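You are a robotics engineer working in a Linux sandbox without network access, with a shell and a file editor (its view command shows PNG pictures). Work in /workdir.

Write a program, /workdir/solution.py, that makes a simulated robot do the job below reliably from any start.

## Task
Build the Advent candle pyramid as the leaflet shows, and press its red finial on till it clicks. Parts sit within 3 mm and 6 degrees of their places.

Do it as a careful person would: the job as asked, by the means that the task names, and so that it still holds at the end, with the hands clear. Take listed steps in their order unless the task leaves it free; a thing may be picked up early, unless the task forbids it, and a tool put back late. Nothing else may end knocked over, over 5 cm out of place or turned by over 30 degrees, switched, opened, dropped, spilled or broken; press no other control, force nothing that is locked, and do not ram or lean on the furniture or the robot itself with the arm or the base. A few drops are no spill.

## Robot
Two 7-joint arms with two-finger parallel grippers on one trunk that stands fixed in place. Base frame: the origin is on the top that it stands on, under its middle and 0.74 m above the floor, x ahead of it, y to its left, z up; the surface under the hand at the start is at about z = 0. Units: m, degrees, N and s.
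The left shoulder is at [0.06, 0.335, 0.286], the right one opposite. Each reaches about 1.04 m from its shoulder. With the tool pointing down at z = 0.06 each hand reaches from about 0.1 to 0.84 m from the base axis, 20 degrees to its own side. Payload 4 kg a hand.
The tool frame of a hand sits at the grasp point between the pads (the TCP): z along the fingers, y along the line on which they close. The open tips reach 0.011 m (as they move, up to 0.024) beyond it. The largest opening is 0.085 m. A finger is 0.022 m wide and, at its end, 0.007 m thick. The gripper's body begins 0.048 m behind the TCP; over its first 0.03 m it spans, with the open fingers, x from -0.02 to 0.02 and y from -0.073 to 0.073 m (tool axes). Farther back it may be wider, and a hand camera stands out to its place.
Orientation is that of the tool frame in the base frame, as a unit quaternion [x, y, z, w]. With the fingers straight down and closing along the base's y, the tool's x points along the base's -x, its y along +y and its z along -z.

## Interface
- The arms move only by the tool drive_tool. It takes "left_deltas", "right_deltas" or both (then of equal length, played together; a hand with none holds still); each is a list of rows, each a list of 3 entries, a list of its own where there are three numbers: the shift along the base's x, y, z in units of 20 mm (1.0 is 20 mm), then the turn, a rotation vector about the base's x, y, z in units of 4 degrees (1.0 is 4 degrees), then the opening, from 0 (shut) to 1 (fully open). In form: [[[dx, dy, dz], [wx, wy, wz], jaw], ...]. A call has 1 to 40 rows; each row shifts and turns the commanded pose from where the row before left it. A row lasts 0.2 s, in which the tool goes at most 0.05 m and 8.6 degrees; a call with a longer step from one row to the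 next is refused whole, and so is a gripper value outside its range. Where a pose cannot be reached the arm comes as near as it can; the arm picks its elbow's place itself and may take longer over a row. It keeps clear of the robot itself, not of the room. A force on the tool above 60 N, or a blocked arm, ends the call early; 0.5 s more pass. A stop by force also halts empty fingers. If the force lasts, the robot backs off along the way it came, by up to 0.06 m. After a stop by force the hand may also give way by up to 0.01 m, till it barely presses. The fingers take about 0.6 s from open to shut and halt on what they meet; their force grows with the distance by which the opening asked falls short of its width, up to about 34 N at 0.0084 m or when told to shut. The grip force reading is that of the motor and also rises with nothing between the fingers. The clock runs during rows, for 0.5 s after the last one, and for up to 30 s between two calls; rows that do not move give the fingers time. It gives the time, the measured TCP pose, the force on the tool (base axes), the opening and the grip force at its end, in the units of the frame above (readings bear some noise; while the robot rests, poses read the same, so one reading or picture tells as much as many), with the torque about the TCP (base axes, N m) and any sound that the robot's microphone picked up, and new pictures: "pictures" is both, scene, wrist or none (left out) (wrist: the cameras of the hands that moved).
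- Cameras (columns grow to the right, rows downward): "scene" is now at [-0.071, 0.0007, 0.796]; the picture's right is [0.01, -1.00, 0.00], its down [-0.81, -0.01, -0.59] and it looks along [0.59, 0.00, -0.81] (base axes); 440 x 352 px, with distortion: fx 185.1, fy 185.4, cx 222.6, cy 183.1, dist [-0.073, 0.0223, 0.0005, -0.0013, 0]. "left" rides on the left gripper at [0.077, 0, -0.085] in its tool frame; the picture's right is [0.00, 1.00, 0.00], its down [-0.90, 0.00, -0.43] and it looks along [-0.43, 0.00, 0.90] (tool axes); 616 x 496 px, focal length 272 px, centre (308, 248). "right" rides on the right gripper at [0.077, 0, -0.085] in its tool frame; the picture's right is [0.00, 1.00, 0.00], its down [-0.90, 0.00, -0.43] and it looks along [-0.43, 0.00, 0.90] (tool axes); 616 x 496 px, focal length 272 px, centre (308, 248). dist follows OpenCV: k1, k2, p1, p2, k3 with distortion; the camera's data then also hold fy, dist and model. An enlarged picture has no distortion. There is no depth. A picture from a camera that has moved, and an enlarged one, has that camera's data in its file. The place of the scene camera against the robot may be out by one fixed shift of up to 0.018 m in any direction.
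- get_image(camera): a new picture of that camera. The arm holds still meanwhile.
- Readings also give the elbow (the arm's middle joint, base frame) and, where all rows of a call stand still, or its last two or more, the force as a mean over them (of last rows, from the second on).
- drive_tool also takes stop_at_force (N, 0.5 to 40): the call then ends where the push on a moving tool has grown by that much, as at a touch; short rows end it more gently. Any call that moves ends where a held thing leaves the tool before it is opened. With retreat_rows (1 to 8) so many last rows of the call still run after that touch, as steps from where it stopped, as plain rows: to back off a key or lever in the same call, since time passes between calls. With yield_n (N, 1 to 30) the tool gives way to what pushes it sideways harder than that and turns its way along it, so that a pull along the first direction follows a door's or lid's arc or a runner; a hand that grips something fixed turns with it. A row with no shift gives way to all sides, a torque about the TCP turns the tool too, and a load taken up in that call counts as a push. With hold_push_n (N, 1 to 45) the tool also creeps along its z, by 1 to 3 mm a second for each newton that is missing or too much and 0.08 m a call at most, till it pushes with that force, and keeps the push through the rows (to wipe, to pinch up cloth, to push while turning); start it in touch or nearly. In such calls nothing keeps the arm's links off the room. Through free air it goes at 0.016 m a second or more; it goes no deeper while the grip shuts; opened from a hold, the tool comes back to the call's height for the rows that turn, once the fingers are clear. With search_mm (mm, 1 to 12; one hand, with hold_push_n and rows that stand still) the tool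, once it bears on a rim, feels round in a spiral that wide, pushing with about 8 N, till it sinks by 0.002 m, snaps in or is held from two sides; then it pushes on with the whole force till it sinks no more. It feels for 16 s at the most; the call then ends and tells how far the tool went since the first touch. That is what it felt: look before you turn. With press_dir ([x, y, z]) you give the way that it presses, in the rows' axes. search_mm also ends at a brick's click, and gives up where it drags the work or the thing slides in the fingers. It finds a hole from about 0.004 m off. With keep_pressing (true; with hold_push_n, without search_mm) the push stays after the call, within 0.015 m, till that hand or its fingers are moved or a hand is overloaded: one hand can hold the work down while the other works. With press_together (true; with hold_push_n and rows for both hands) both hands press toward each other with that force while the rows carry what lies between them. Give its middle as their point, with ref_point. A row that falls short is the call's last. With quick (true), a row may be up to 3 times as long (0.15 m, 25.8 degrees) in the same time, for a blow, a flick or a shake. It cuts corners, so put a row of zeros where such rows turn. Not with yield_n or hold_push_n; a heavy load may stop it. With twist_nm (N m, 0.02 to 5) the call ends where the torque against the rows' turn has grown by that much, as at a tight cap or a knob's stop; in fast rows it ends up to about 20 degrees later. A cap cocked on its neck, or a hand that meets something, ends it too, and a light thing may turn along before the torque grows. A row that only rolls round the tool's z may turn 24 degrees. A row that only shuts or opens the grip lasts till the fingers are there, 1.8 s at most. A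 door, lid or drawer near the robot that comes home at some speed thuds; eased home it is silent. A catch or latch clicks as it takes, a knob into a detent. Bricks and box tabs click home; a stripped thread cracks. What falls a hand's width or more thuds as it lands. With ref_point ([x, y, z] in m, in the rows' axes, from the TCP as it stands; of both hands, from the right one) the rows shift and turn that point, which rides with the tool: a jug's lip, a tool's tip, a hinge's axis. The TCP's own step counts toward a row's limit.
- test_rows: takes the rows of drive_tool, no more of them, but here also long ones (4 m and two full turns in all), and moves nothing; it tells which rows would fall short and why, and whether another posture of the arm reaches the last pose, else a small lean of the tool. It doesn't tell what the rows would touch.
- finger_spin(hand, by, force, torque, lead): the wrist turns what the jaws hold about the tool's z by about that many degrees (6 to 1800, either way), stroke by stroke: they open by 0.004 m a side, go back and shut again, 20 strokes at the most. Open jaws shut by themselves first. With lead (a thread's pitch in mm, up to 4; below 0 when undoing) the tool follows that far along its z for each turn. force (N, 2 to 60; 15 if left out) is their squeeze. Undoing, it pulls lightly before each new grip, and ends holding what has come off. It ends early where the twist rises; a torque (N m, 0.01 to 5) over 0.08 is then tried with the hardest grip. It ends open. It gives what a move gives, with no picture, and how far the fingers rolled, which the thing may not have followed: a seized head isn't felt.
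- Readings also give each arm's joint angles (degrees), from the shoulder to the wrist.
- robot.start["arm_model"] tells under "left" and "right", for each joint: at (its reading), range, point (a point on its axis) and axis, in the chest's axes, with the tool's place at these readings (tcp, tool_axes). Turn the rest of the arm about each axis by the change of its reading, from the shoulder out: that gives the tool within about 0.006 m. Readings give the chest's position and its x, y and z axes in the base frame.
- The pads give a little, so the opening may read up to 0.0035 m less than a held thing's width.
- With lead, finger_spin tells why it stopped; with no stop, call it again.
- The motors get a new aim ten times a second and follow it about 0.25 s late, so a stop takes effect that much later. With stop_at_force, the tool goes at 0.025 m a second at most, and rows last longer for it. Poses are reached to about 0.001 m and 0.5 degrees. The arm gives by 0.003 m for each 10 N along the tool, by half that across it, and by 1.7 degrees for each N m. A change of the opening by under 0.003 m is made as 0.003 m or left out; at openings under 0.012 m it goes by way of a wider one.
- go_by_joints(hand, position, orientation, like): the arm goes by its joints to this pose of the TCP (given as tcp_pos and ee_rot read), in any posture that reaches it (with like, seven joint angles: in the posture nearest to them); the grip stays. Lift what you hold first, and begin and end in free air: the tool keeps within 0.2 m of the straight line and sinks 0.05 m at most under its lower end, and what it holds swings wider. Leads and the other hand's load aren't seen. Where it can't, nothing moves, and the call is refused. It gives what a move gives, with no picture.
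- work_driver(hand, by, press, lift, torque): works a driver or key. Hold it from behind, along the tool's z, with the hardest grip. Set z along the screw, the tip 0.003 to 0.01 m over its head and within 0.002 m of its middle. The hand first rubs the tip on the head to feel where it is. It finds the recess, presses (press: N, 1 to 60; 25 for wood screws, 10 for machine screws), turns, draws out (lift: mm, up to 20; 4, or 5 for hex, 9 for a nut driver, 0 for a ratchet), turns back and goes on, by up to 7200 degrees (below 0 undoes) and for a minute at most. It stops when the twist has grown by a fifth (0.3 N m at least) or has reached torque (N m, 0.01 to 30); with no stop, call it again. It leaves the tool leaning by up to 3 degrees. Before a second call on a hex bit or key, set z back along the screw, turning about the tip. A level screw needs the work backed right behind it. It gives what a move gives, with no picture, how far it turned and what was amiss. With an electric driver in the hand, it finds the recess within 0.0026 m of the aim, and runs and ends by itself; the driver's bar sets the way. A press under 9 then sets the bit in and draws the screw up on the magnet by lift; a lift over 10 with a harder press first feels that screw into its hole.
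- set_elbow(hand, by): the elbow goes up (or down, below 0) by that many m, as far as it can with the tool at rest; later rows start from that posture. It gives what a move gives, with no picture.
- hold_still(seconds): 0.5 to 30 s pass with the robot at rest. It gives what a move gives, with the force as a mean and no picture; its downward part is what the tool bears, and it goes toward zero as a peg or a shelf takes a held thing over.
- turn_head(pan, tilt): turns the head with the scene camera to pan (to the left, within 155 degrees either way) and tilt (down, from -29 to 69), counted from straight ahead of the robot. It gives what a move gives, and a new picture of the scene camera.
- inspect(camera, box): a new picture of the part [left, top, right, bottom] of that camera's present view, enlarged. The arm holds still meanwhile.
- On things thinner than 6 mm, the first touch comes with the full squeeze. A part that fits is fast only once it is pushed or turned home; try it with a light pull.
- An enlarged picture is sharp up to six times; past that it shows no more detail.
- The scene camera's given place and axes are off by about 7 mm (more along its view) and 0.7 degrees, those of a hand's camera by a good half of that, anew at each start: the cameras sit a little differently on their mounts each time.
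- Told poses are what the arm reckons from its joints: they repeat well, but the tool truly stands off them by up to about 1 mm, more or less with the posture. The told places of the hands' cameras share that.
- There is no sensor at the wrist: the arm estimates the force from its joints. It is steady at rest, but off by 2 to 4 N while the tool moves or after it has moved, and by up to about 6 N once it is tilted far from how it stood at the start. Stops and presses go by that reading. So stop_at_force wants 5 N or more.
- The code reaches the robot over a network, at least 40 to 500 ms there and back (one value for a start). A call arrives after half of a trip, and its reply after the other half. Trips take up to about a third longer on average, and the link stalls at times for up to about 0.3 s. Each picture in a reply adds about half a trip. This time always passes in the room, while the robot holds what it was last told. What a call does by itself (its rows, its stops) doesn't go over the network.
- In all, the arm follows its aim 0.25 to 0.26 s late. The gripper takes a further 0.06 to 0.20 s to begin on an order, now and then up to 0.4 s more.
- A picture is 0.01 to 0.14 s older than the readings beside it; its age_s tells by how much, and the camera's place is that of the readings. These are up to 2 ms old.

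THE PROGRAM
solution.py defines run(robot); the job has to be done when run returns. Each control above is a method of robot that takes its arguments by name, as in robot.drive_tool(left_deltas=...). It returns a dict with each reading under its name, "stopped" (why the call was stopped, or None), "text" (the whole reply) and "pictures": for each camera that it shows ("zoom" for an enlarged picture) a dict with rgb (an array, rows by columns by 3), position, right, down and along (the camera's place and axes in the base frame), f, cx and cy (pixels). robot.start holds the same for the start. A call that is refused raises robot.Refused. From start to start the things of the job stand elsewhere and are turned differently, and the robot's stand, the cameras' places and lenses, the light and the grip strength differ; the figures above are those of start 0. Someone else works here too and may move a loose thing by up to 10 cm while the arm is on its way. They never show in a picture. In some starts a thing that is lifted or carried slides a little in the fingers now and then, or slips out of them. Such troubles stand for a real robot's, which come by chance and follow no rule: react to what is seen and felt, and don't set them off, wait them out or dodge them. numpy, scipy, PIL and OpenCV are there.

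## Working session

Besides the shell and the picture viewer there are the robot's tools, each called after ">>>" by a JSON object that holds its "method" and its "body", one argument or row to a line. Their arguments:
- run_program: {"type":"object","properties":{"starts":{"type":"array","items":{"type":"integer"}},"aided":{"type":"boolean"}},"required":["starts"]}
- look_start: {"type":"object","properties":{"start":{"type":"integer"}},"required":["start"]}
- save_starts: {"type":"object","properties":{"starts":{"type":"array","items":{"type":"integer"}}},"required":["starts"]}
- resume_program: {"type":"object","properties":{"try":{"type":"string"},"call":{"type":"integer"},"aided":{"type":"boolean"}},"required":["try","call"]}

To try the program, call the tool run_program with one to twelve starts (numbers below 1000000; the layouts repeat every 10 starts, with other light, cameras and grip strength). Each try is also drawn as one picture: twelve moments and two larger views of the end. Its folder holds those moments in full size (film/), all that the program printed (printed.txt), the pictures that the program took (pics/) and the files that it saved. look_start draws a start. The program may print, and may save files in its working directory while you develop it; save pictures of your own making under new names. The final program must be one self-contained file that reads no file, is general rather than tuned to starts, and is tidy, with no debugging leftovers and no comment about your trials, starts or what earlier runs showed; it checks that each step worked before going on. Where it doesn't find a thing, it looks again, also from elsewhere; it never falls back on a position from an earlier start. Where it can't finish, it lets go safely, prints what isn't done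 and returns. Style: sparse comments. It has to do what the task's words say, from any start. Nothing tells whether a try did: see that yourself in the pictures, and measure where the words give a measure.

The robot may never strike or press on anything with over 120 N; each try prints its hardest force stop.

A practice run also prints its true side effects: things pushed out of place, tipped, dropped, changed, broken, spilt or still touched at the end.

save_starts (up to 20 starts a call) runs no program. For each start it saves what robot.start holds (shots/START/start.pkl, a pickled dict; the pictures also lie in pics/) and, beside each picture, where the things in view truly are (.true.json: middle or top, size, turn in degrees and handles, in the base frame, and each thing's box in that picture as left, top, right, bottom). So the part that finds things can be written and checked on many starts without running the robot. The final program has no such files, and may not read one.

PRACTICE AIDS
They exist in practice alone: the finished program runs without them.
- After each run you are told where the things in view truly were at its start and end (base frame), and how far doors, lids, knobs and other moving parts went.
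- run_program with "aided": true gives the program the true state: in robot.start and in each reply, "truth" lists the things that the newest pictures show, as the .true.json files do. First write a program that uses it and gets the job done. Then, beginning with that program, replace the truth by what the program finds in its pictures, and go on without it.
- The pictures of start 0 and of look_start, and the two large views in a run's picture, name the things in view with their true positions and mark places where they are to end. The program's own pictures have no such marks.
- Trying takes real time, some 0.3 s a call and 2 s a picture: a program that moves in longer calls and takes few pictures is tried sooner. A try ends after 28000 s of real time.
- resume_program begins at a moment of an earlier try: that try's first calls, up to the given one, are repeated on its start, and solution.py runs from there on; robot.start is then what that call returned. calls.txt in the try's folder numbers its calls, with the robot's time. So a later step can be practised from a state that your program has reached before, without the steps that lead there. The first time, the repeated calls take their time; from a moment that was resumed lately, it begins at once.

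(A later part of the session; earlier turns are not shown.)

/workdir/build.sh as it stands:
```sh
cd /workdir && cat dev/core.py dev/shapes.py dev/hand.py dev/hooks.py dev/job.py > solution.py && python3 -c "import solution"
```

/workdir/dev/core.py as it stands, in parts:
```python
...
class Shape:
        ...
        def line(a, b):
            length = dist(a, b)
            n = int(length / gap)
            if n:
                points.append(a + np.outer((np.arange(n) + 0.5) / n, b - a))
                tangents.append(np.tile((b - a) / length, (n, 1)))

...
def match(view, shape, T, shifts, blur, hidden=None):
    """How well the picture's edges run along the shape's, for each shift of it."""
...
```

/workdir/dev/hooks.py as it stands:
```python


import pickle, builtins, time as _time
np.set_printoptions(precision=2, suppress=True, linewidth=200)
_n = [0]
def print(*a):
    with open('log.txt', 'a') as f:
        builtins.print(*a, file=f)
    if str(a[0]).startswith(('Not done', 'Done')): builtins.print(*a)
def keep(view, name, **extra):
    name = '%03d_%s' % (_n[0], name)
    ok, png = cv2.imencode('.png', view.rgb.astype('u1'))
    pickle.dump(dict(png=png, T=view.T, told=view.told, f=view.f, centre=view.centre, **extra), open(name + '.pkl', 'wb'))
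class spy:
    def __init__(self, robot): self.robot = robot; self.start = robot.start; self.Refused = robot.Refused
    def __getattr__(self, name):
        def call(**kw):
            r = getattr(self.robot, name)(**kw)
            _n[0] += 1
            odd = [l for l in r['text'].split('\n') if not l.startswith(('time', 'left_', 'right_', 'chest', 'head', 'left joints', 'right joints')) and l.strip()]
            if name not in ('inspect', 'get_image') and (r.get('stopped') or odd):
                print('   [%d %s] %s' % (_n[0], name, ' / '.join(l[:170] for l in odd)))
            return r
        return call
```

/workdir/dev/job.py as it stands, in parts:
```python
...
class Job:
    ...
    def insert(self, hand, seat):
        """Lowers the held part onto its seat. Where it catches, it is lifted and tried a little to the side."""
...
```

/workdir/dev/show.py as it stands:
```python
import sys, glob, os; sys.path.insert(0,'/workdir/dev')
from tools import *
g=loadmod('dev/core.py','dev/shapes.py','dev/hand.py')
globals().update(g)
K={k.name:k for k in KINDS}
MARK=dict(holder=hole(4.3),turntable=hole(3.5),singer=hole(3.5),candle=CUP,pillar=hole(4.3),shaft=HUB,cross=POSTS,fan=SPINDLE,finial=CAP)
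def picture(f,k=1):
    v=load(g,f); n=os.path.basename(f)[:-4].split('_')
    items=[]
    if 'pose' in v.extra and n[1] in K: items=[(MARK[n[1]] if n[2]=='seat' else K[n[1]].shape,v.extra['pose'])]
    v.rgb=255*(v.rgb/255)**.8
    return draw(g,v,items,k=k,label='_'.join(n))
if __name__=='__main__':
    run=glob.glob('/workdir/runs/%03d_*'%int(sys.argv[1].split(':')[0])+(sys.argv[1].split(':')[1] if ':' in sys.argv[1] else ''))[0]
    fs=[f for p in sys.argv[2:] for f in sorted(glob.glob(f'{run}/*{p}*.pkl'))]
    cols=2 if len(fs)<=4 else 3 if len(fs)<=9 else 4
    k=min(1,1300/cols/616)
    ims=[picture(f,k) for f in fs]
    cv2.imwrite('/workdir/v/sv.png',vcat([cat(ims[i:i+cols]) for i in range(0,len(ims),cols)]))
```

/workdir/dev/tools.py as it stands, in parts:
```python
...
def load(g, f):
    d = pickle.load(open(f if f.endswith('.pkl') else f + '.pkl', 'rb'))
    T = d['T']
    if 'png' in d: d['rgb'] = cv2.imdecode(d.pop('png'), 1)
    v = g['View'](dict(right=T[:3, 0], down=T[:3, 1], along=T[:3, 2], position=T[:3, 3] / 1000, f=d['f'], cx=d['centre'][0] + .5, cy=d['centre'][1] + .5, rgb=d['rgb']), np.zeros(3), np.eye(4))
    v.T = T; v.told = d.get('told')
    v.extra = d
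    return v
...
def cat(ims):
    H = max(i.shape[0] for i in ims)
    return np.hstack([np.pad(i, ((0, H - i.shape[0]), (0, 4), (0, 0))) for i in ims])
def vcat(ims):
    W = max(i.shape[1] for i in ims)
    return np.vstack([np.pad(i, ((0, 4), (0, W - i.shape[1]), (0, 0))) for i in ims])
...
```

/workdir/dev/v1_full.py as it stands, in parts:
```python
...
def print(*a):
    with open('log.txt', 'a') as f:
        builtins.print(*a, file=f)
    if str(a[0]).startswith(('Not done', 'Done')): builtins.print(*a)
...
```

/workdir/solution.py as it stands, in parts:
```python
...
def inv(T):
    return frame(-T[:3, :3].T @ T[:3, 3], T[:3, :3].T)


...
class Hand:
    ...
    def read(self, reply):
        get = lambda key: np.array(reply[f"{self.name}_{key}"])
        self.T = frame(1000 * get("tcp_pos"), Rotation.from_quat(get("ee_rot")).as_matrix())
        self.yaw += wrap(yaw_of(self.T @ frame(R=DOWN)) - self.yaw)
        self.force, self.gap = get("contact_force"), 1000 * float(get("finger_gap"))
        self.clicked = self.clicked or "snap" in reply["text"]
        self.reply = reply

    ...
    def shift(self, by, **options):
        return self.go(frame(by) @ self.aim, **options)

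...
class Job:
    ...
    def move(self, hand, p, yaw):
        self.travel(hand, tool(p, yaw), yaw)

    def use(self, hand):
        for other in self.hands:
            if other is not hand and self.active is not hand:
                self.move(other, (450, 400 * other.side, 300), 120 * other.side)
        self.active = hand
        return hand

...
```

```bash
cd /workdir && cat > /tmp/a.py <<'EOF'
import sys,glob,re,numpy as np
np.set_printoptions(precision=1,suppress=True,linewidth=250)
def vec(s): return np.array([float(x) for x in s.split()])
for f in sorted(glob.glob('/workdir/runs/019_*/log.txt')):
    ys=[];offs=[];ins=[];cal=[]
    for l in open(f):
        m=re.match(r'(\w+) t ',l)
        if m: kind=m.group(1); g=[]; first=True
        v=re.findall(r'\[([^\]]*)\]',l)
        if l.startswith('cal'): cal.append(l.split()[-1])
        if l.startswith(' grip'):
            g.append(vec(v[0]))
            if len(g)==2: ys.append(g[1][1])
        if l.startswith(' insert') and first: first=False; ins.append(vec(v[0])[:2])
    ins=np.array(ins)
    print(f.split('/')[3],cal,'y',np.array(ys)); print('     ex',ins[:,0]); print('     ey',ins[:,1])
EOF
python3 /tmp/a.py; head -c 1500 runs/019_start14/calls.txt | tail -c 700
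```

```text
019_start1 ['0.161', '0.109'] y [-0.2 -0.2 -0.2 -0.2 -0.1 -0.3 -0.1 -0.2 -0.6 -0.  -0.4 -0.3 -0.2 -0.1 -0.5  0.4 -0.2 -0.1 -0.3  0. ]
     ex [-0.   0.2  0.4  0.2  0.4  0.7  0.9  0.4  0.9  0.6 -0.1 -1.  -0.  -1.2 -1.4 -1.3 -0.7 -0.7  0.8 -0.5]
     ey [-1.2 -0.7  0.6 -0.1 -0.4  0.3  1.2  0.4 -1.2 -1.5 -0.8 -0.9 -1.8 -1.   0.7 -0.5 -0.   0.   0.8  1.4]
019_start10 ['0.095', '0.11'] y [-0.  -0.   0.   0.   0.  -0.3  0.   0.2 -0.1  0.  -0.  -0.  -0.5  0.2 -0.3 -0.6 -0.1  0.2  0.1  0.2]
     ex [ 1.1  0.6  0.6 -0.2  0.3  0.6 -0.6 -0.1  0.8  0.  -0.5  0.5 -0.1 -0.9 -0.2 -0.   0.3  0.1  0.6  0.6]
     ey [-0.6  0.9 -0.4 -0.9  0.4  0.1 -0.6 -0.4  0.1  0.5 -0.4 -1.5 -0.4 -0.4  0.1 -1.1 -0.2 -1.  -0.2  0.8]
019_start14 ['0.215', '0.179'] y [0.7]
     ex [1.3]
     ey [1.6]
019_start2 ['0.131', '0.174'] y [ 0.   0.   0.1  0.1  0.1  0.  -0.1  0.1 -0.1 -0.   0.2  0.3  0.3  0.4  0.1 -0.  -0.   0.2  0.2  0.2]
     ex [ 0.3 -0.1  0.2 -0.3  0.2 -0.1  0.2  0.6 -0.2 -0.3  0.9  0.3  0.6  1.   1.1 -0.1 -0.4  0.7 -0.1 -1. ]
     ey [ 0.  -0.4 -0.3 -0.4 -0.7 -1.1 -0.9 -0.9 -1.1 -0.3 -0.   0.8 -0.6 -0.4 -0.9  0.5  0.6  1.1  0.1  0.6]
019_start21 ['0.088', '0.116'] y [0.1 0.1 0.1 0.1 0.  0.  0.1]
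     ex [ 0.6 -0.1  0.5 -0.5  0.9  0.1  0.4]
     ey [-0.6  0.9  0.9 -0.4 -0.8 -0.7 -0.6]
019_start3 ['0.13', '0.111'] y [ 0.2  0.2  0.2  0.3  0.3  0.1 -0.9  0.1 -0.1 -0.  -0.1 -0.1 -0.1 -0.3 -0.4 -0.2 -0.  -0.   0.2  0.1]
     ex [ 1.6  1.8  1.7  0.9  1.3  0.3 -0.6  0.3  0.4  0.4 -0.1  0.   0.1  0.7  0.8  0.1  0.6 -0.1  1.1  0.9]
     ey [ 0.3 -0.4  0.2  0.2 -0.1 -0.8 -0.2 -0.1 -1.3 -0.9 -1.   0.2 -0.  -0.1 -1.1 -0.6 -0.6  0.9  0.5  0.2]
019_start33 ['0.14', '0.148'] y [0.5 0.5 0.5]
     ex [0.8 0.6 0.3]
     ey [-0.4 -0.3  1.2]
019_start5 ['0.129', '0.221'] y [-0.5 -0.5 -0.5 -0.5 -0.4 -0.4 -0.3]
     ex [ 0.2  0.4  0.1 -0.4  0.6  0.  -0.4]
     ey [-0.3 -0.2 -0.6 -0.3 -0.5  0.   0.7]
019_start6 ['0.129', '0.212'] y [-0.1 -0.2 -0.2 -0.2 -0.1 -0.2 -0.  -0.5 -0.2  0.   0.2 -0.  -0.5  0.2 -0.2  0.2 -0.   0.1  0.1  0.3]
     ex [ 0.8  0.1  0.5 -1.2 -0.7 -0.3 -0.6 -0.8  0.8  0.9  1.8  0.7  0.8  0.8  0.5  0.3 -0.5 -0.1 -0.5  0.6]
     ey [ 0.2  0.7  1.1  1.6  0.8 -0.3 -0.5 -0.4 -1.3 -0.  -0.  -0.4 -0.6  0.4  0.7  0.1 -0.1 -0.6  0.3  0.7]
019_start7 ['0.134', '0.112'] y [ 0.2  0.3  0.2  0.2  0.2  0.2  0.1  0.2 -0.2 -0.1 -0.2 -0.2 -0.3  0.   0.  -0.4 -0.1 -0.   0.1  0.1]
     ex [ 0.  -0.7 -0.5  0.3  0.2  0.4 -0.5 -0.6  1.1  0.8  0.5  0.5 -1.2  0.  -0.8  0.1 -0.4 -0.3 -1.7  0.5]
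     ey [-1.5 -1.  -0.1 -0.2  0.3  0.8  0.2 -0.2 -0.4 -0.3 -1.7  0.3 -0.7 -1.2 -0.9 -1.5 -0.6  0.5 -0.6 -0.6]
019_start8 ['0.125', '0.171'] y [-0.2 -0.2 -0.1 -0.1 -0.3 -0.2 -0.1 -0.2 -0.2 -0.  -0.   0.1  0.1 -0.   0.1 -0.5 -0.1  0.1  0.1  0.1]
     ex [ 0.2  0.2 -0.6 -1.3 -0.2  0.1 -0.9 -1.  -0.9 -0.3 -0.6 -2.2  0.2 -1.1  0.2  0.   0.7 -1.5 -0.2 -0.6]
     ey [-0.8  0.6  0.1  0.4 -0.6 -0.9  0.3  0.7  0.2  0.3  1.2  0.7  0.8  1.1  1.1  0.2  0.7  0.2 -1.   0.9]
019_start9 ['0.151', '0.154'] y [ 0.1 -1.5  0.1  0.1  0.1 -0.  -0.  -0.   0.2 -0.3 -0.1 -0.  -0.4 -0.3 -0.1 -0.   0.1 -0.  -0. ]
     ex [ 0.6  0.4  0.1 -1.2 -0.4 -0.1  0.1  1.   0.5 -0.4  0.2  0.8 -1.  -1.1 -0.  -0.8 -0.5 -0.2 -1.4]
     ey [-1.  -0.4 -0.6 -0.3  0.6 -0.   0.7 -0.6  0.3 -0.   0.7  0.1 -0.8 -0.3 -0.   0.7  0.   0.1  1.1]
ol
42 108.6 s drive_tool
43 110.0 s drive_tool
44 110.1 s inspect
45 111.5 s drive_tool
46 115.2 s drive_tool
47 115.3 s inspect
48 115.6 s inspect
49 116.9 s drive_tool
50 117.8 s drive_tool
51 119.5 s drive_tool
52 119.7 s get_image
53 120.6 s drive_tool
54 121.4 s drive_tool
55 123.1 s drive_tool
56 123.2 s get_image
57 124.2 s drive_tool
58 125.0 s drive_tool
59 126.7 s drive_tool
60 126.8 s get_image
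61 127.7 s drive_tool
62 128.6 s drive_tool
63 130.4 s drive_tool
64 130.5 s get_image
65 131.4 s drive_tool
66 132.2 s drive_tool
67 134.1 s drive_tool
68 134.2 s get_image
69 135.3 s drive_tool
70 136.2 s drive_tool
71 137.9 s drive_tool
72 138.0 s get_image
73 139.1 s drive_tool
74 140.0
```

```bash
cd /workdir && tail -45 runs/018_start3/solution.py | cut -c1-220; wc runs/018_start3/log.txt; grep -vE "^(cal|found| measure)" runs/018_start3/log.txt | tail -70 | cut -c1-150
```

```text
def run(robot):
    job = Job(spy(robot))
    try:
        job.build()
    except Trouble as trouble:
        print("Not done:", trouble)
        keep(job.active.look(), 'end')

def run(robot):
    job = Job(spy(robot))
    job.base = job.find_base(job.hands[0], View(job.hands[0].picture, job.hands[0].p, np.eye(4)))
    sightings = []
    for hand in job.hands:
        job.use(hand); job.calibrate(hand); sightings += job.survey(hand)
    job.take_stock(sightings)
    for kind in (HOLDER, SINGER, TURNTABLE, PILLAR, SHAFT, CANDLE, CROSS, FAN, FINIAL):
        part = min((p for p in job.parts if p.kind is kind), key=lambda p: abs(p.T[1, 3]))
        hand = job.use(job.hands[0 if part.T[1, 3] > 0 else 1])
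        for k, yaw in enumerate((45, 160, 280)):
            yaw *= hand.side
            mid = part.at(kind.height / 2)
            d = 0.75 * (275 - mid[2]) - 77
            job.move(hand, (*(mid[:2] - polar(d, yaw)), 190), yaw)
            keep(hand.look(mid, 2 * kind.radius + 0.7 * kind.height + 16), f'{kind.name}_m{k}', pose=part.T, tool=hand.T)
    H = job.use(job.hands[0])
    job.move(H, (540, 40, 200), 180)
    H.drive([[[0, 0, 0], [0, 0, 0], 1.0]] * 3)
    cmd = H.p
    def do(d, **o):
        nonlocal cmd
        r = robot.drive_tool(left_deltas=[[(np.array(x) / 20).tolist(), [0, 0, 0], 1.0] for x in d], **o)
        H.read(r); cmd = cmd + np.sum(d, 0)
        return H.p - cmd
    rng = np.random.default_rng(0)
    for o in ({}, dict(stop_at_force=12)):
        for size in (1.3, 2.4, 3.2, 5):
            E, F = [], []
            for k in range(8):
                j = rng.uniform(-.5, .5, 3)
                do([j + [size, size, size + 3]], **o)
                E.append(do([[-size] * 3], **o))
                F.append(do([[0, 0, -3]], **o))
                do([-j + [8, 8, 8], [-8, -8, -8]])
            print(o, size, 'mean', np.mean(E, 0), 'std', np.std(E, 0), 'then down', np.mean(F, 0), np.std(F, 0))
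  11  240 1248 runs/018_start3/log.txt
{} 1.3 mean [ 0.74  0.39 -0.28] std [0.21 0.2  0.32] then down [ 0.73  0.46 -0.08] [0.12 0.15 0.28]
{} 2.4 mean [ 0.62  0.44 -0.08] std [0.3  0.18 0.21] then down [ 0.68  0.3  -0.05] [0.21 0.22 0.27]
{} 3.2 mean [ 0.46  0.42 -0.29] std [0.26 0.2  0.33] then down [ 0.56  0.24 -0.09] [0.18 0.14 0.36]
{} 5 mean [ 0.27  0.62 -0.41] std [0.32 0.23 0.28] then down [ 0.47  0.25 -0.21] [0.33 0.24 0.34]
{'stop_at_force': 12} 1.3 mean [ 0.61  0.42 -0.06] std [0.27 0.18 0.18] then down [ 0.69  0.47 -0.43] [0.25 0.23 0.39]
{'stop_at_force': 12} 2.4 mean [ 0.51  0.3  -0.12] std [0.35 0.24 0.43] then down [ 0.72  0.29 -0.16] [0.12 0.21 0.31]
{'stop_at_force': 12} 3.2 mean [ 0.39  0.35 -0.16] std [0.26 0.28 0.43] then down [ 0.5   0.12 -0.17] [0.27 0.2  0.28]
{'stop_at_force': 12} 5 mean [ 0.47  0.45 -0.2 ] std [0.16 0.29 0.24] then down [ 0.59  0.27 -0.22] [0.26 0.29 0.32]
```

```bash
cd /workdir && python3 - <<'EOF'
import sys; sys.path.insert(0,'dev')
from show import *
fs=[sorted(glob.glob(p))[k] for p,k in (('runs/019_start21/*_end.pkl',0),('runs/019_start33/*_end.pkl',0),('runs/019_start14/*holder_grip.pkl',1),('runs/019_start14/*holder_measure.pkl',0),('runs/019_start5/*singer_grip.pkl',-1),('runs/019_start9/*fan_stuck.pkl',1))]
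ims=[picture(f,1) for f in fs]
cv2.imwrite('v/sv.png',vcat([cat(ims[i:i+3]) for i in range(0,6,3)]))
EOF
```

```text
(no output)
```

View /workdir/v/sv.png

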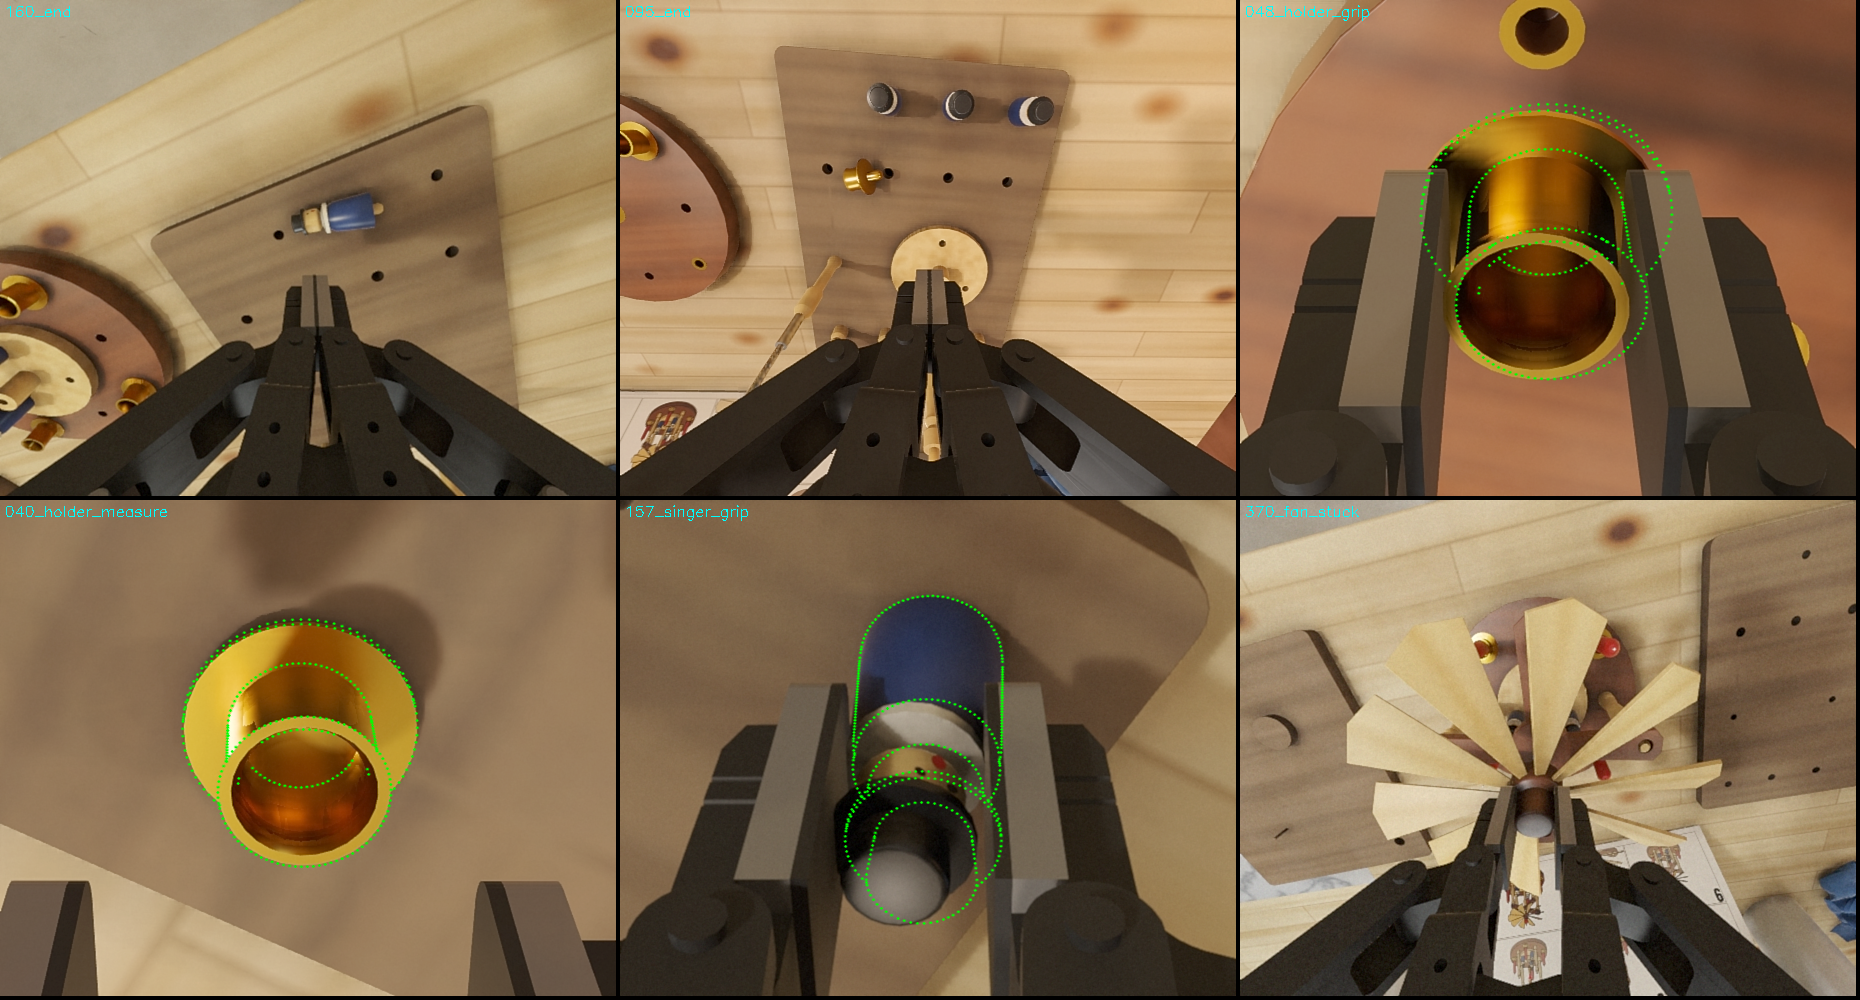

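```bash
cd /workdir && cat > /tmp/b.py <<'EOF'
import sys; sys.path.insert(0,'/workdir/dev')
from show import *
def pair(s,kind,i,run=19):
    fs=sorted(glob.glob(f'/workdir/runs/{run:03d}_start{s}/*{kind}_grip.pkl'))
    return fs[2*i:2*i+2]
fs=pair(6,'holder',2)+pair(6,'holder',3)+pair(9,'holder',1)+pair(1,'pillar',1)+pair(6,'shaft',0)+pair(3,'singer',1)
ims=[picture(f,.7) for f in fs]
cv2.imwrite('/workdir/v/sv.png',vcat([cat(ims[i:i+4]) for i in range(0,len(ims),4)]))
EOF
python3 /tmp/b.py
```

```text
(no output)
```

View /workdir/v/sv.png

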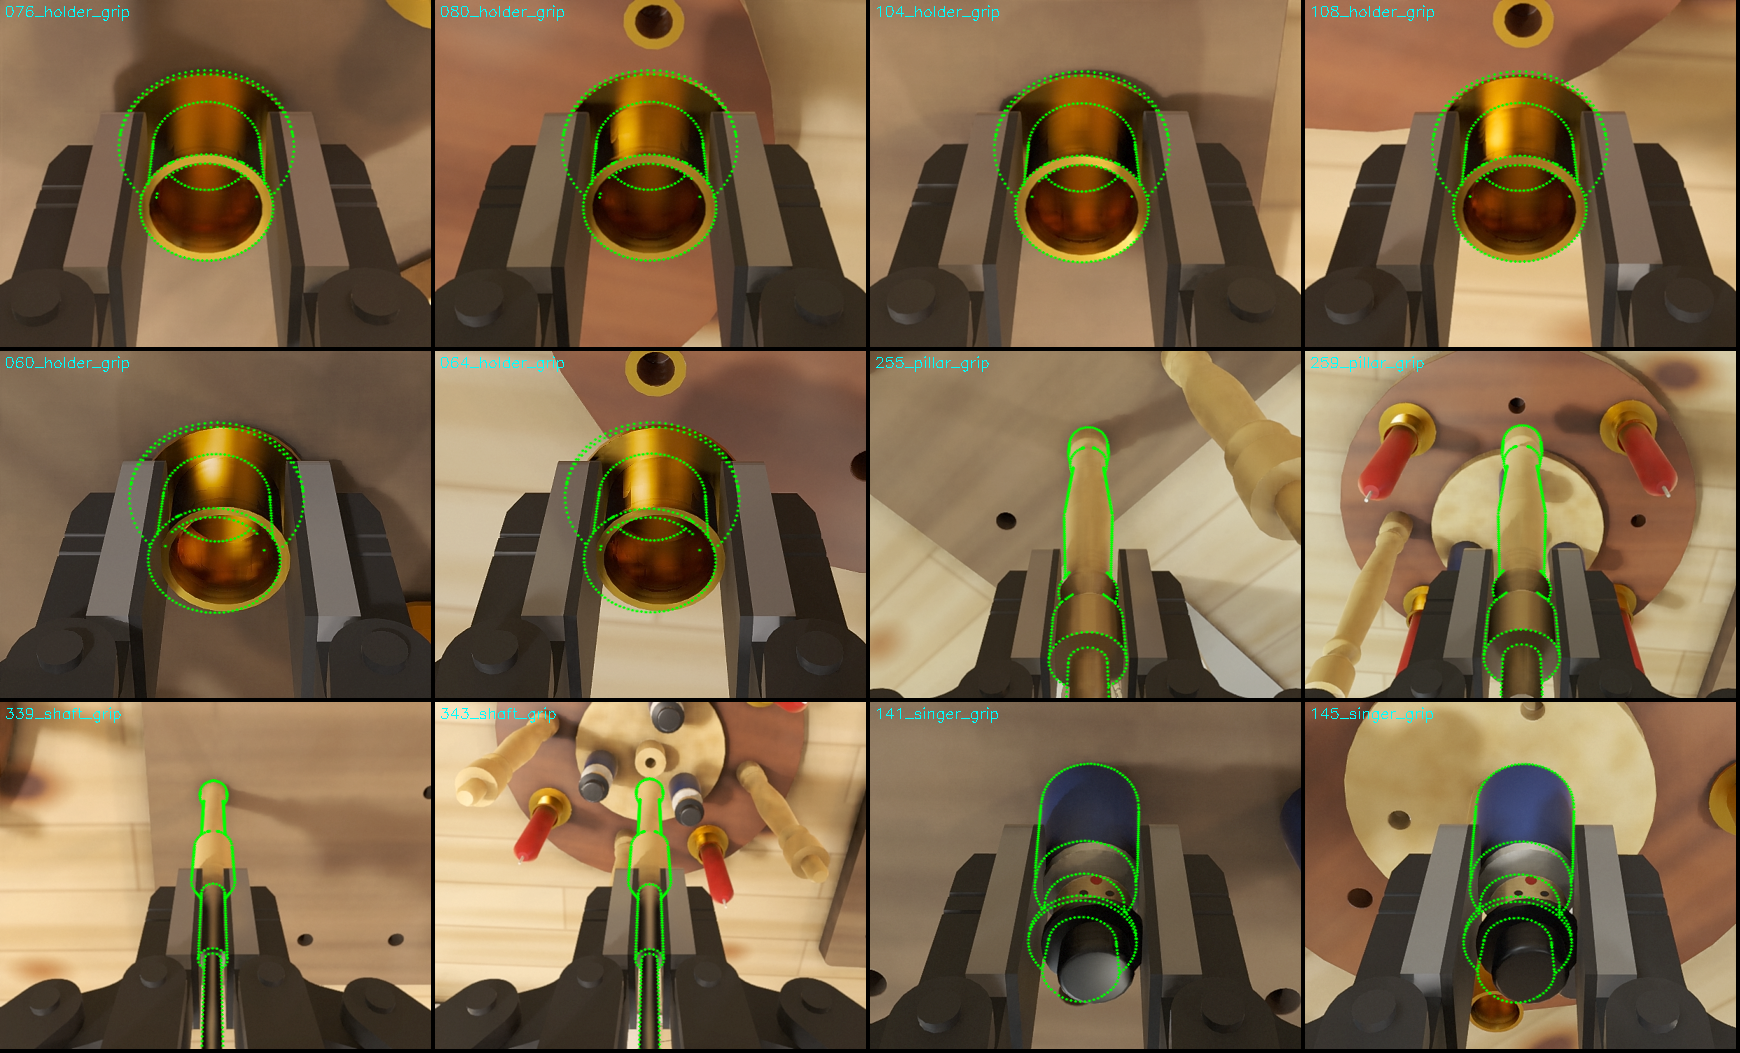

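```bash
cd /workdir && python3 - <<'EOF'
p='dev/hooks.py'; s=open(p).read()
s=s.replace("""            _n[0] += 1
""","""            _n[0] += 1
            if name not in ('inspect', 'get_image'):
                with open('calls.pk', 'ab') as f:
                    pickle.dump((_n[0], name, kw, {k: v for k, v in r.items() if k not in ('pictures', 'truth')}), f)
""")
s=s.replace("self.Refused = robot.Refused\n","self.Refused = robot.Refused; pickle.dump((0, 'start', {}, {k: v for k, v in robot.start.items() if k not in ('pictures', 'truth')}), open('calls.pk', 'wb'))\n")
open(p,'w').write(s)
EOF
sh build.sh; cat >> solution.py <<'EOF'

def run(robot):
    job = Job(spy(robot))
    rng = np.random.default_rng(1)
    for H in job.hands[::-1]:
        job.use(H)
        s = H.side
        for k in range(8):
            p = (rng.uniform(450, 600), rng.uniform(-80, 40), 130) if k % 2 else (rng.uniform(360, 600), s * rng.uniform(230, 400), 240)
            job.move(H, (*p[:2], 260), s * rng.choice([130, 180, 230]))
            H.shift((0, 0, p[2] - 260))
            H.shift((0, 0, -20), step=15, rest=0)
            for j in range(3):
                H.shift((0, 0, -3), step=3, rest=0)
            H.shift((0, 0, 0), rest=1)
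            H.shift((0, 0, -13), step=3, rest=0, stop_at_force=12)
            for j in range(3):
                H.shift((*rng.uniform(-.7, .7, 2), 0), rest=0)
            H.shift((0, 0, 260 - H.p[2]))
EOF
cat > dev/calls.py <<'EOF'
import pickle, numpy as np
from scipy.spatial.transform import Rotation as Ro
np.set_printoptions(precision=2, suppress=True, linewidth=200)
def calls(d):
    out=[]
    with open(d+'/calls.pk','rb') as f:
        while True:
            try: out.append(pickle.load(f))
            except EOFError: return out
def track(d,hand):
    C=calls(d); r=C[0][3]
    p=1000*np.array(r[hand+'_tcp_pos']); R=Ro.from_quat(r[hand+'_ee_rot']); out=[]
    for n,name,kw,r in C[1:]:
        rows=kw.get(hand+'_deltas')
        if not rows: continue
        p0=p
        for s,w,j in rows: p=p+20*np.array(s); R=Ro.from_rotvec(4*np.array(w),degrees=True)*R
        m=1000*np.array(r[hand+'_tcp_pos'])
        out.append(dict(n=n,d=p-p0,e=m-p,er=(Ro.from_quat(r[hand+'_ee_rot'])*R.inv()).as_rotvec(degrees=True),m=m,stopped=r['stopped'],opt={k:v for k,v in kw.items() if 'deltas' not in k},F=np.array(r[hand+'_contact_force']),r=r))
    return out
EOF
```

```text
(no output)
```

>>> {"method": "run_program", "body": {
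  "starts": [14,3],
  "aided": true
}}

```text
start 14: the program ran to its end; ended at 265 s after 194 calls; force stops 0; side effects: none; picture: runs/020_start14/film.png
truly, at the start (base frame, m): pyramid base middle [0.506, -0.035, 0.01], turned 75.0 degrees; pyramid turntable middle [0.457, -0.336, 0.026], turned 92.0 degrees; carol singer middle [0.604, -0.383, 0.037], turned 92.0 degrees; carol singer middle [0.602, -0.331, 0.037], turned 92.0 degrees; carol singer middle [0.6, -0.279, 0.037], turned 92.0 degrees; turned pillar middle [0.369, -0.391, 0.076], turned 92.0 degrees; brass candle holder middle [0.549, -0.385, 0.02], turned 92.0 degrees; turned pillar middle [0.367, -0.339, 0.076], turned 92.0 degrees; brass candle holder middle [0.547, -0.333, 0.02], turned 92.0 degrees; turned pillar middle [0.365, -0.287, 0.076], turned 92.0 degrees; brass candle holder middle [0.545, -0.281, 0.02], turned 92.0 degrees; turned pillar middle [0.364, -0.235, 0.076], turned 92.0 degrees; brass candle holder middle [0.544, -0.229, 0.02], turned 92.0 degrees; pyramid shaft middle [0.454, -0.232, 0.085], turned 92.0 degrees; red pyramid candle middle [0.351, 0.197, 0.038], turned 93.0 degrees; red pyramid candle middle [0.406, 0.2, 0.038], turned 93.0 degrees
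truly, at the end (base frame, m): pyramid base middle [0.506, -0.035, 0.01], turned 75.0 degrees; pyramid turntable middle [0.457, -0.336, 0.026], turned 92.0 degrees; carol singer middle [0.604, -0.383, 0.037], turned 92.0 degrees; carol singer middle [0.602, -0.331, 0.037], turned 92.0 degrees; carol singer middle [0.6, -0.279, 0.037], turned 92.0 degrees; turned pillar middle [0.369, -0.391, 0.076], turned 92.0 degrees; brass candle holder middle [0.549, -0.385, 0.02], turned 92.0 degrees; turned pillar middle [0.367, -0.339, 0.076], turned 92.0 degrees; brass candle holder middle [0.547, -0.333, 0.02], turned 92.0 degrees; turned pillar middle [0.365, -0.287, 0.076], turned 92.0 degrees; brass candle holder middle [0.545, -0.281, 0.02], turned 92.0 degrees; turned pillar middle [0.364, -0.235, 0.076], turned 92.0 degrees; brass candle holder middle [0.544, -0.229, 0.02], turned 92.0 degrees; pyramid shaft middle [0.454, -0.232, 0.085], turned 92.0 degrees; red pyramid candle middle [0.351, 0.197, 0.038], turned 93.0 degrees; red pyramid candle middle [0.406, 0.2, 0.038], turned 93.0 degrees

start 3: the program ran to its end; ended at 249 s after 194 calls; force stops 0; side effects: none; picture: runs/020_start3/film.png
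truly, at the start (base frame, m): pyramid base middle [0.519, -0.049, 0.01], turned 93.0 degrees; pyramid turntable middle [0.461, -0.346, 0.026], turned 86.0 degrees; carol singer middle [0.603, -0.407, 0.037], turned 86.0 degrees; carol singer middle [0.606, -0.355, 0.037], turned 86.0 degrees; carol singer middle [0.609, -0.303, 0.037], turned 86.0 degrees; turned pillar middle [0.368, -0.392, 0.076], turned 86.0 degrees; brass candle holder middle [0.548, -0.403, 0.02], turned 86.0 degrees; turned pillar middle [0.372, -0.34, 0.076], turned 86.0 degrees; brass candle holder middle [0.551, -0.351, 0.02], turned 86.0 degrees; turned pillar middle [0.375, -0.288, 0.076], turned 86.0 degrees; brass candle holder middle [0.554, -0.299, 0.02], turned 86.0 degrees; turned pillar middle [0.378, -0.236, 0.076], turned 86.0 degrees; brass candle holder middle [0.558, -0.248, 0.02], turned 86.0 degrees; pyramid shaft middle [0.468, -0.242, 0.085], turned 86.0 degrees; red pyramid candle middle [0.35, 0.2, 0.038], turned 91.0 degrees; red pyramid candle middle [0.405, 0.201, 0.038], turned 91.0 degrees
truly, at the end (base frame, m): pyramid base middle [0.519, -0.049, 0.01], turned 93.0 degrees; pyramid turntable middle [0.461, -0.346, 0.026], turned 86.0 degrees; carol singer middle [0.603, -0.407, 0.037], turned 86.0 degrees; carol singer middle [0.606, -0.355, 0.037], turned 86.0 degrees; carol singer middle [0.609, -0.303, 0.037], turned 86.0 degrees; turned pillar middle [0.368, -0.392, 0.076], turned 86.0 degrees; brass candle holder middle [0.548, -0.403, 0.02], turned 86.0 degrees; turned pillar middle [0.372, -0.34, 0.076], turned 86.0 degrees; brass candle holder middle [0.551, -0.351, 0.02], turned 86.0 degrees; turned pillar middle [0.375, -0.288, 0.076], turned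 86.0 degrees; brass candle holder middle [0.554, -0.299, 0.02], turned 86.0 degrees; turned pillar middle [0.378, -0.236, 0.076], turned 86.0 degrees; brass candle holder middle [0.558, -0.248, 0.02], turned 86.0 degrees; pyramid shaft middle [0.468, -0.242, 0.085], turned 86.0 degrees; red pyramid candle middle [0.35, 0.2, 0.038], turned 91.0 degrees; red pyramid candle middle [0.405, 0.201, 0.038], turned 91.0 degrees
```

```bash
cd /workdir && python3 - <<'EOF'
import sys; sys.path.insert(0,'dev')
from calls import *
for t in track('runs/020_start14','right')[:50]: print(t['n'],t['d'].round(1),'e',t['e'],'er',t['er'],'S' if t['opt'] else '')
import cv2
im=np.full((800,1500,3),255,'u1')
for i,(s,h) in enumerate([(14,'right'),(14,'left'),(3,'right'),(3,'left')]):
    T=track(f'runs/020_start{s}',h); y0=100+200*i
    for v in (-1,0,1): cv2.line(im,(0,y0-v*45),(1500,y0-v*45),(200,200,200))
    for a,c in enumerate([(0,0,255),(0,160,0),(255,0,0)]):
        P=np.array([(10+15*k,y0-45*t['e'][a]) for k,t in enumerate(T)]).astype(int)
        cv2.polylines(im,[P],False,c,1,cv2.LINE_AA)
    for k,t in enumerate(T):
        if np.hypot(*t['d'][:2])>20: cv2.line(im,(10+15*k,y0-90),(10+15*k,y0+90),(180,180,180))
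cv2.imwrite('v/t.png',im)
EOF
```

```text
2 [  16.7 -112.2  -16.5] e [-0.54  1.08  0.6 ] er [ 0.2  -0.16 -0.2 ] 
3 [  0.   0. -20.] e [-0.04  0.98  0.7 ] er [ 0.2  -0.16 -0.2 ] 
4 [  0.   0. -20.] e [-0.74  0.68  0.3 ] er [ 0.2  -0.16 -0.2 ] 
5 [ 0.  0. -3.] e [-0.54  0.78  0.3 ] er [ 0.2  -0.16 -0.2 ] 
6 [ 0.  0. -3.] e [-0.54  0.88  0.5 ] er [ 0.2  -0.16 -0.2 ] 
7 [ 0.  0. -3.] e [-0.84  0.98  0.5 ] er [ 0.2  -0.16 -0.2 ] 
8 [0. 0. 0.] e [-0.84  0.88  0.6 ] er [ 0.2  -0.16 -0.2 ] 
9 [  0.   0. -13.] e [-0.54  1.28  0.4 ] er [ 0.2  -0.16 -0.2 ] S
10 [ 0.6 -0.3  0. ] e [-0.47  0.24  0.1 ] er [ 0.2  -0.16 -0.2 ] 
11 [-0.1  0.5  0. ] e [-0.26  1.08 -0.  ] er [ 0.2  -0.16 -0.2 ] 
12 [-0.1  0.1  0. ] e [-0.13  0.91  0.1 ] er [ 0.2  -0.16 -0.2 ] 
13 [ 0.   0.  61.9] e [-0.33  0.81  1.2 ] er [ 0.15 -0.31 -0.2 ] 
14 [-28.8 401.2  -0.2] e [-0.62  0.63  0.68] er [ 0.02 -0.16  0.03] 
15 [   0.    0. -130.] e [-1.42  0.93  0.18] er [ 0.07 -0.01  0.03] 
16 [  0.   0. -20.] e [-1.32  0.73  0.68] er [ 0.07 -0.01  0.03] 
17 [ 0.  0. -3.] e [-1.12  0.93  0.38] er [ 0.07 -0.01  0.03] 
18 [ 0.  0. -3.] e [-0.72  0.63  0.68] er [ 0.02 -0.16  0.03] 
19 [ 0.  0. -3.] e [-0.92  0.73  0.98] er [ 0.02 -0.16  0.03] 
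20 [0. 0. 0.] e [-1.02  0.73  0.78] er [ 0.07 -0.01  0.03] 
21 [  0.   0. -13.] e [-1.22  0.63  0.48] er [-0.03 -0.06  0.03] S
22 [ 0.1 -0.2  0. ] e [-1.08  1.07  0.98] er [ 0.07 -0.01  0.03] 
23 [ 0.4 -0.3  0. ] e [-1.48  1.35  0.88] er [ 0.07 -0.01  0.03] 
24 [-0.1 -0.5  0. ] e [-1.22  0.56  0.68] er [ 0.07 -0.01  0.03] 
25 [  0.    0.  171.6] e [-0.82  0.86  1.18] er [ 0.12 -0.11  0.03] 
26 [   2.7 -274.2    0.1] e [-1.34  0.62  0.68] er [-0.01 -0.34  0.32] 
27 [  0.   0. -20.] e [-0.84  0.82  0.48] er [-0.01 -0.11 -0.14] 
28 [  0.   0. -20.] e [-1.44  0.92  0.68] er [-0.01 -0.11 -0.14] 
29 [ 0.  0. -3.] e [-1.14  0.62  1.08] er [-0.01 -0.23 -0.14] 
30 [ 0.  0. -3.] e [-1.14  0.62  0.48] er [-0.01 -0.11 -0.14] 
31 [ 0.  0. -3.] e [-1.04  0.62  0.38] er [-0.01 -0.11 -0.14] 
32 [0. 0. 0.] e [-0.94  0.52  0.48] er [-0.01 -0.23 -0.14] 
33 [  0.   0. -13.] e [-1.34  0.52  0.18] er [-0.01 -0.11 -0.14] S
34 [ 0.4 -0.3  0. ] e [-0.49  0.82  0.58] er [-0.01 -0.23 -0.14] 
35 [-0.   0.7  0. ] e [-0.57  0.25  0.48] er [-0.01 -0.23 -0.14] 
36 [0.6 0.3 0. ] e [-1.02  0.83  0.58] er [-0.01 -0.23 -0.14] 
37 [ 0.  0. 62.] e [-0.82  0.53  0.58] er [-0.01 -0.23 -0.14] 
38 [ 73.6 217.2   0. ] e [-1.59  1.13  0.16] er [-0.28  0.21  0.07] 
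39 [   0.    0. -130.] e [-0.89  0.93 -0.04] er [-0.18  0.    0.07] 
40 [  0.   0. -20.] e [-1.29  1.13  0.06] er [-0.08  0.05  0.07] 
41 [ 0.  0. -3.] e [-1.29  0.63  0.16] er [-0.08  0.05  0.07] 
42 [ 0.  0. -3.] e [-1.09  0.93 -0.04] er [-0.18  0.    0.07] 
43 [ 0.  0. -3.] e [-1.09  0.73  0.06] er [-0.18  0.    0.07] 
44 [0. 0. 0.] e [-1.09  0.73  0.36] er [-0.13 -0.1   0.07] 
45 [  0.   0. -13.] e [-1.59  0.63  0.56] er [-0.13 -0.1   0.07] S
46 [-0.5  0.7  0. ] e [-1.01 -0.12  0.56] er [-0.13 -0.1   0.07] 
47 [ 0.  -0.5  0. ] e [-1.04  0.41  0.66] er [-0.13 -0.1   0.07] 
48 [0.2 0.4 0. ] e [-1.21  0.03  0.66] er [-0.13 -0.1   0.07] 
49 [  0.    0.  171.9] e [-1.41  1.03  0.86] er [-0.13 -0.1   0.07] 
50 [ -23.6 -339.7    0.2] e [-0.92  0.38  0.36] er [ 0.03 -0.12 -0.21] 
51 [  0.   0. -20.] e [-0.42 -0.12  0.16] er [ 0.03 -0.12 -0.1 ] 
```

View /workdir/v/t.png

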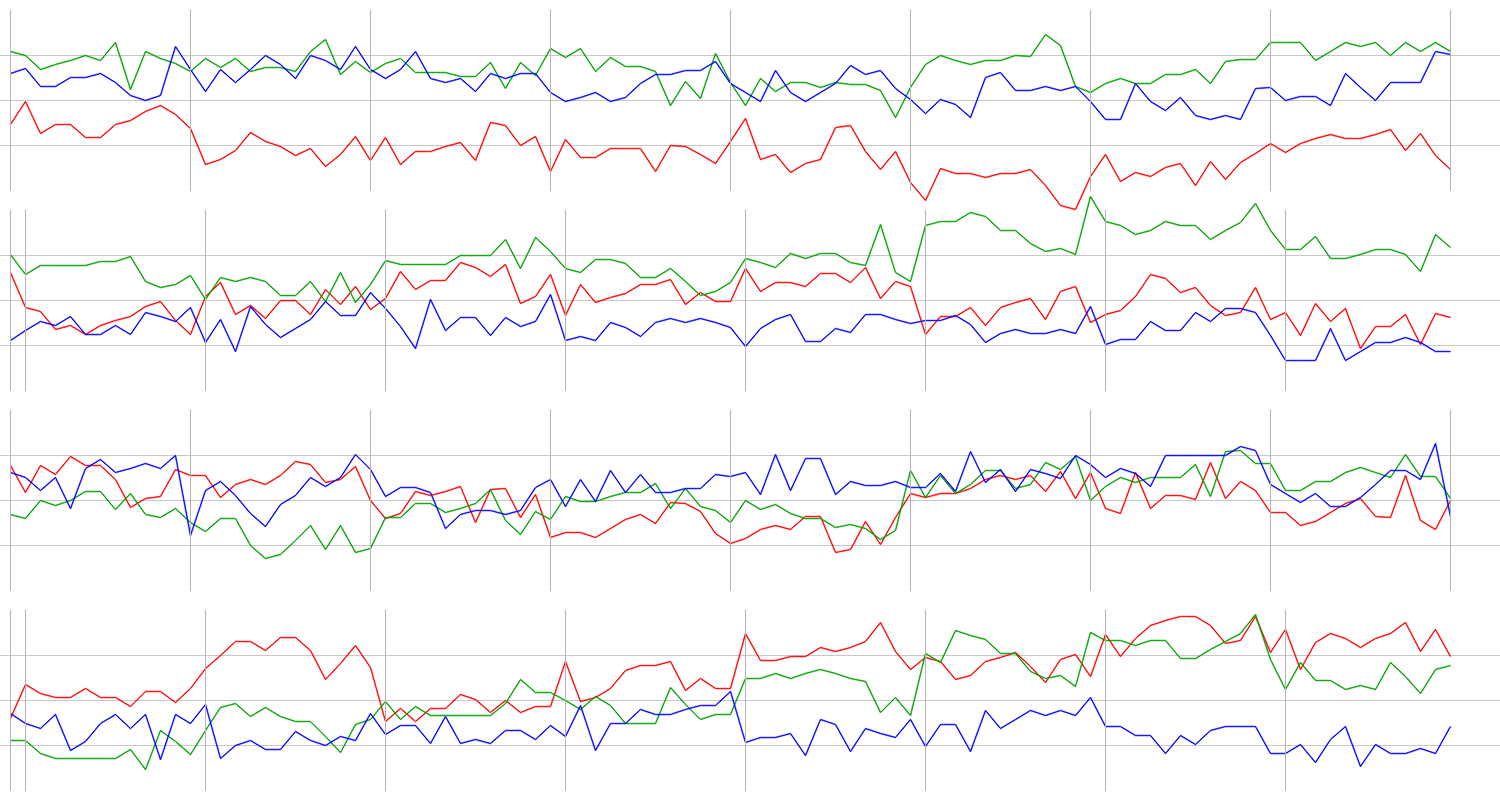

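```bash
cd /workdir && python3 - <<'EOF'
import sys; sys.path.insert(0,'dev')
from calls import *
TT=[track(f'runs/020_start{s}',h) for s,h in [(14,'right'),(14,'left'),(3,'right'),(3,'left')]]
for a in (0.001,0.002,0.004,0.008):
  for q in (0.03,0.08,0.15):
    res=[];
    for T in TT:
        b=np.zeros(3);P=1
        for t in T:
            d=np.linalg.norm(t['d']); P+=(a*d)**2+q*q
            if d<14 and abs(t['d'][2])>2: res.append((t['e']-b)[:2])
            k=P/(P+.25**2); b=b+k*(t['e']-b); P*=1-k
    print(a,q,np.std(res).round(3),np.abs(res).max().round(2))
# small lateral moves: commanded vs. achieved
X=[];Y=[]
for T in TT:
    for u,t in zip(T,T[1:]):
        if abs(t['d'][2])<1 and 0<np.linalg.norm(t['d'])<2:
            X+=list(t['d'][:2]);Y+=list((t['m']-u['m'])[:2])
X=np.array(X);Y=np.array(Y)
for lo in np.arange(-.8,.8,.2): print('%.1f'%lo,np.sort(Y[(X>=lo)&(X<lo+.2)]).round(1))
print('rot',np.std([t['er'] for T in TT for t in T],0))
EOF
```

```text
0.001 0.03 0.244 0.74
0.001 0.08 0.24 0.75
0.001 0.15 0.238 0.78
0.002 0.03 0.242 0.73
0.002 0.08 0.239 0.74
0.002 0.15 0.238 0.78
0.004 0.03 0.242 0.72
0.004 0.08 0.24 0.74
0.004 0.15 0.239 0.77
0.008 0.03 0.24 0.74
0.008 0.08 0.239 0.75
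0.008 0.15 0.24 0.78
-0.8 [-1.2 -1.1 -1.  -0.9  0.   0. ]
-0.6 [-1.3 -1.3 -1.2 -1.1 -1.1 -1.1 -0.9 -0.1  0.   0.   0.   0.   0.   0.   0.   0.   0.   0.   0.   0.   0.   0.1  0.1  0.1  0.1  0.4]
-0.4 [-1.4 -1.4 -1.3 -1.  -0.8 -0.7 -0.1  0.   0.   0.   0.   0.   0.   0.   0.   0.   0.   0.   0.1  0.1  0.1  0.1  0.2  0.2]
-0.2 [-0.1 -0.1 -0.1 -0.1 -0.1 -0.1  0.   0.   0.   0.   0.   0.   0.   0.   0.   0.   0.   0.   0.   0.   0.   0.   0.   0.   0.   0.1  0.1  0.1  0.1  0.1  0.1  0.2  0.2  0.3]
-0.0 [-0.3 -0.2 -0.2 -0.1 -0.1 -0.1  0.   0.   0.   0.   0.   0.   0.   0.   0.   0.   0.   0.   0.   0.1  0.1  0.1  0.1  0.1  0.1  0.2  0.2  1. ]
0.2 [-0.6 -0.2 -0.1 -0.1 -0.1  0.   0.   0.   0.   0.   0.   0.   0.   0.   0.   0.   0.   0.   0.   0.   0.   0.   0.   0.1  0.1  0.1  0.1  0.1  0.2  0.2  0.3  0.3  0.9  0.9  1.   1.1  1.2  1.2]
0.4 [-0.3 -0.2 -0.1  0.   0.   0.   0.   0.   0.   0.   0.1  0.1  0.1  0.9  0.9  0.9  0.9  1.   1.1  1.1  1.1  1.3  1.4  1.5]
0.6 [-0.1  0.   0.   0.   0.   0.   0.   0.1  0.1  0.2  0.7  1.6]
rot [0.15 0.11 0.15]
```

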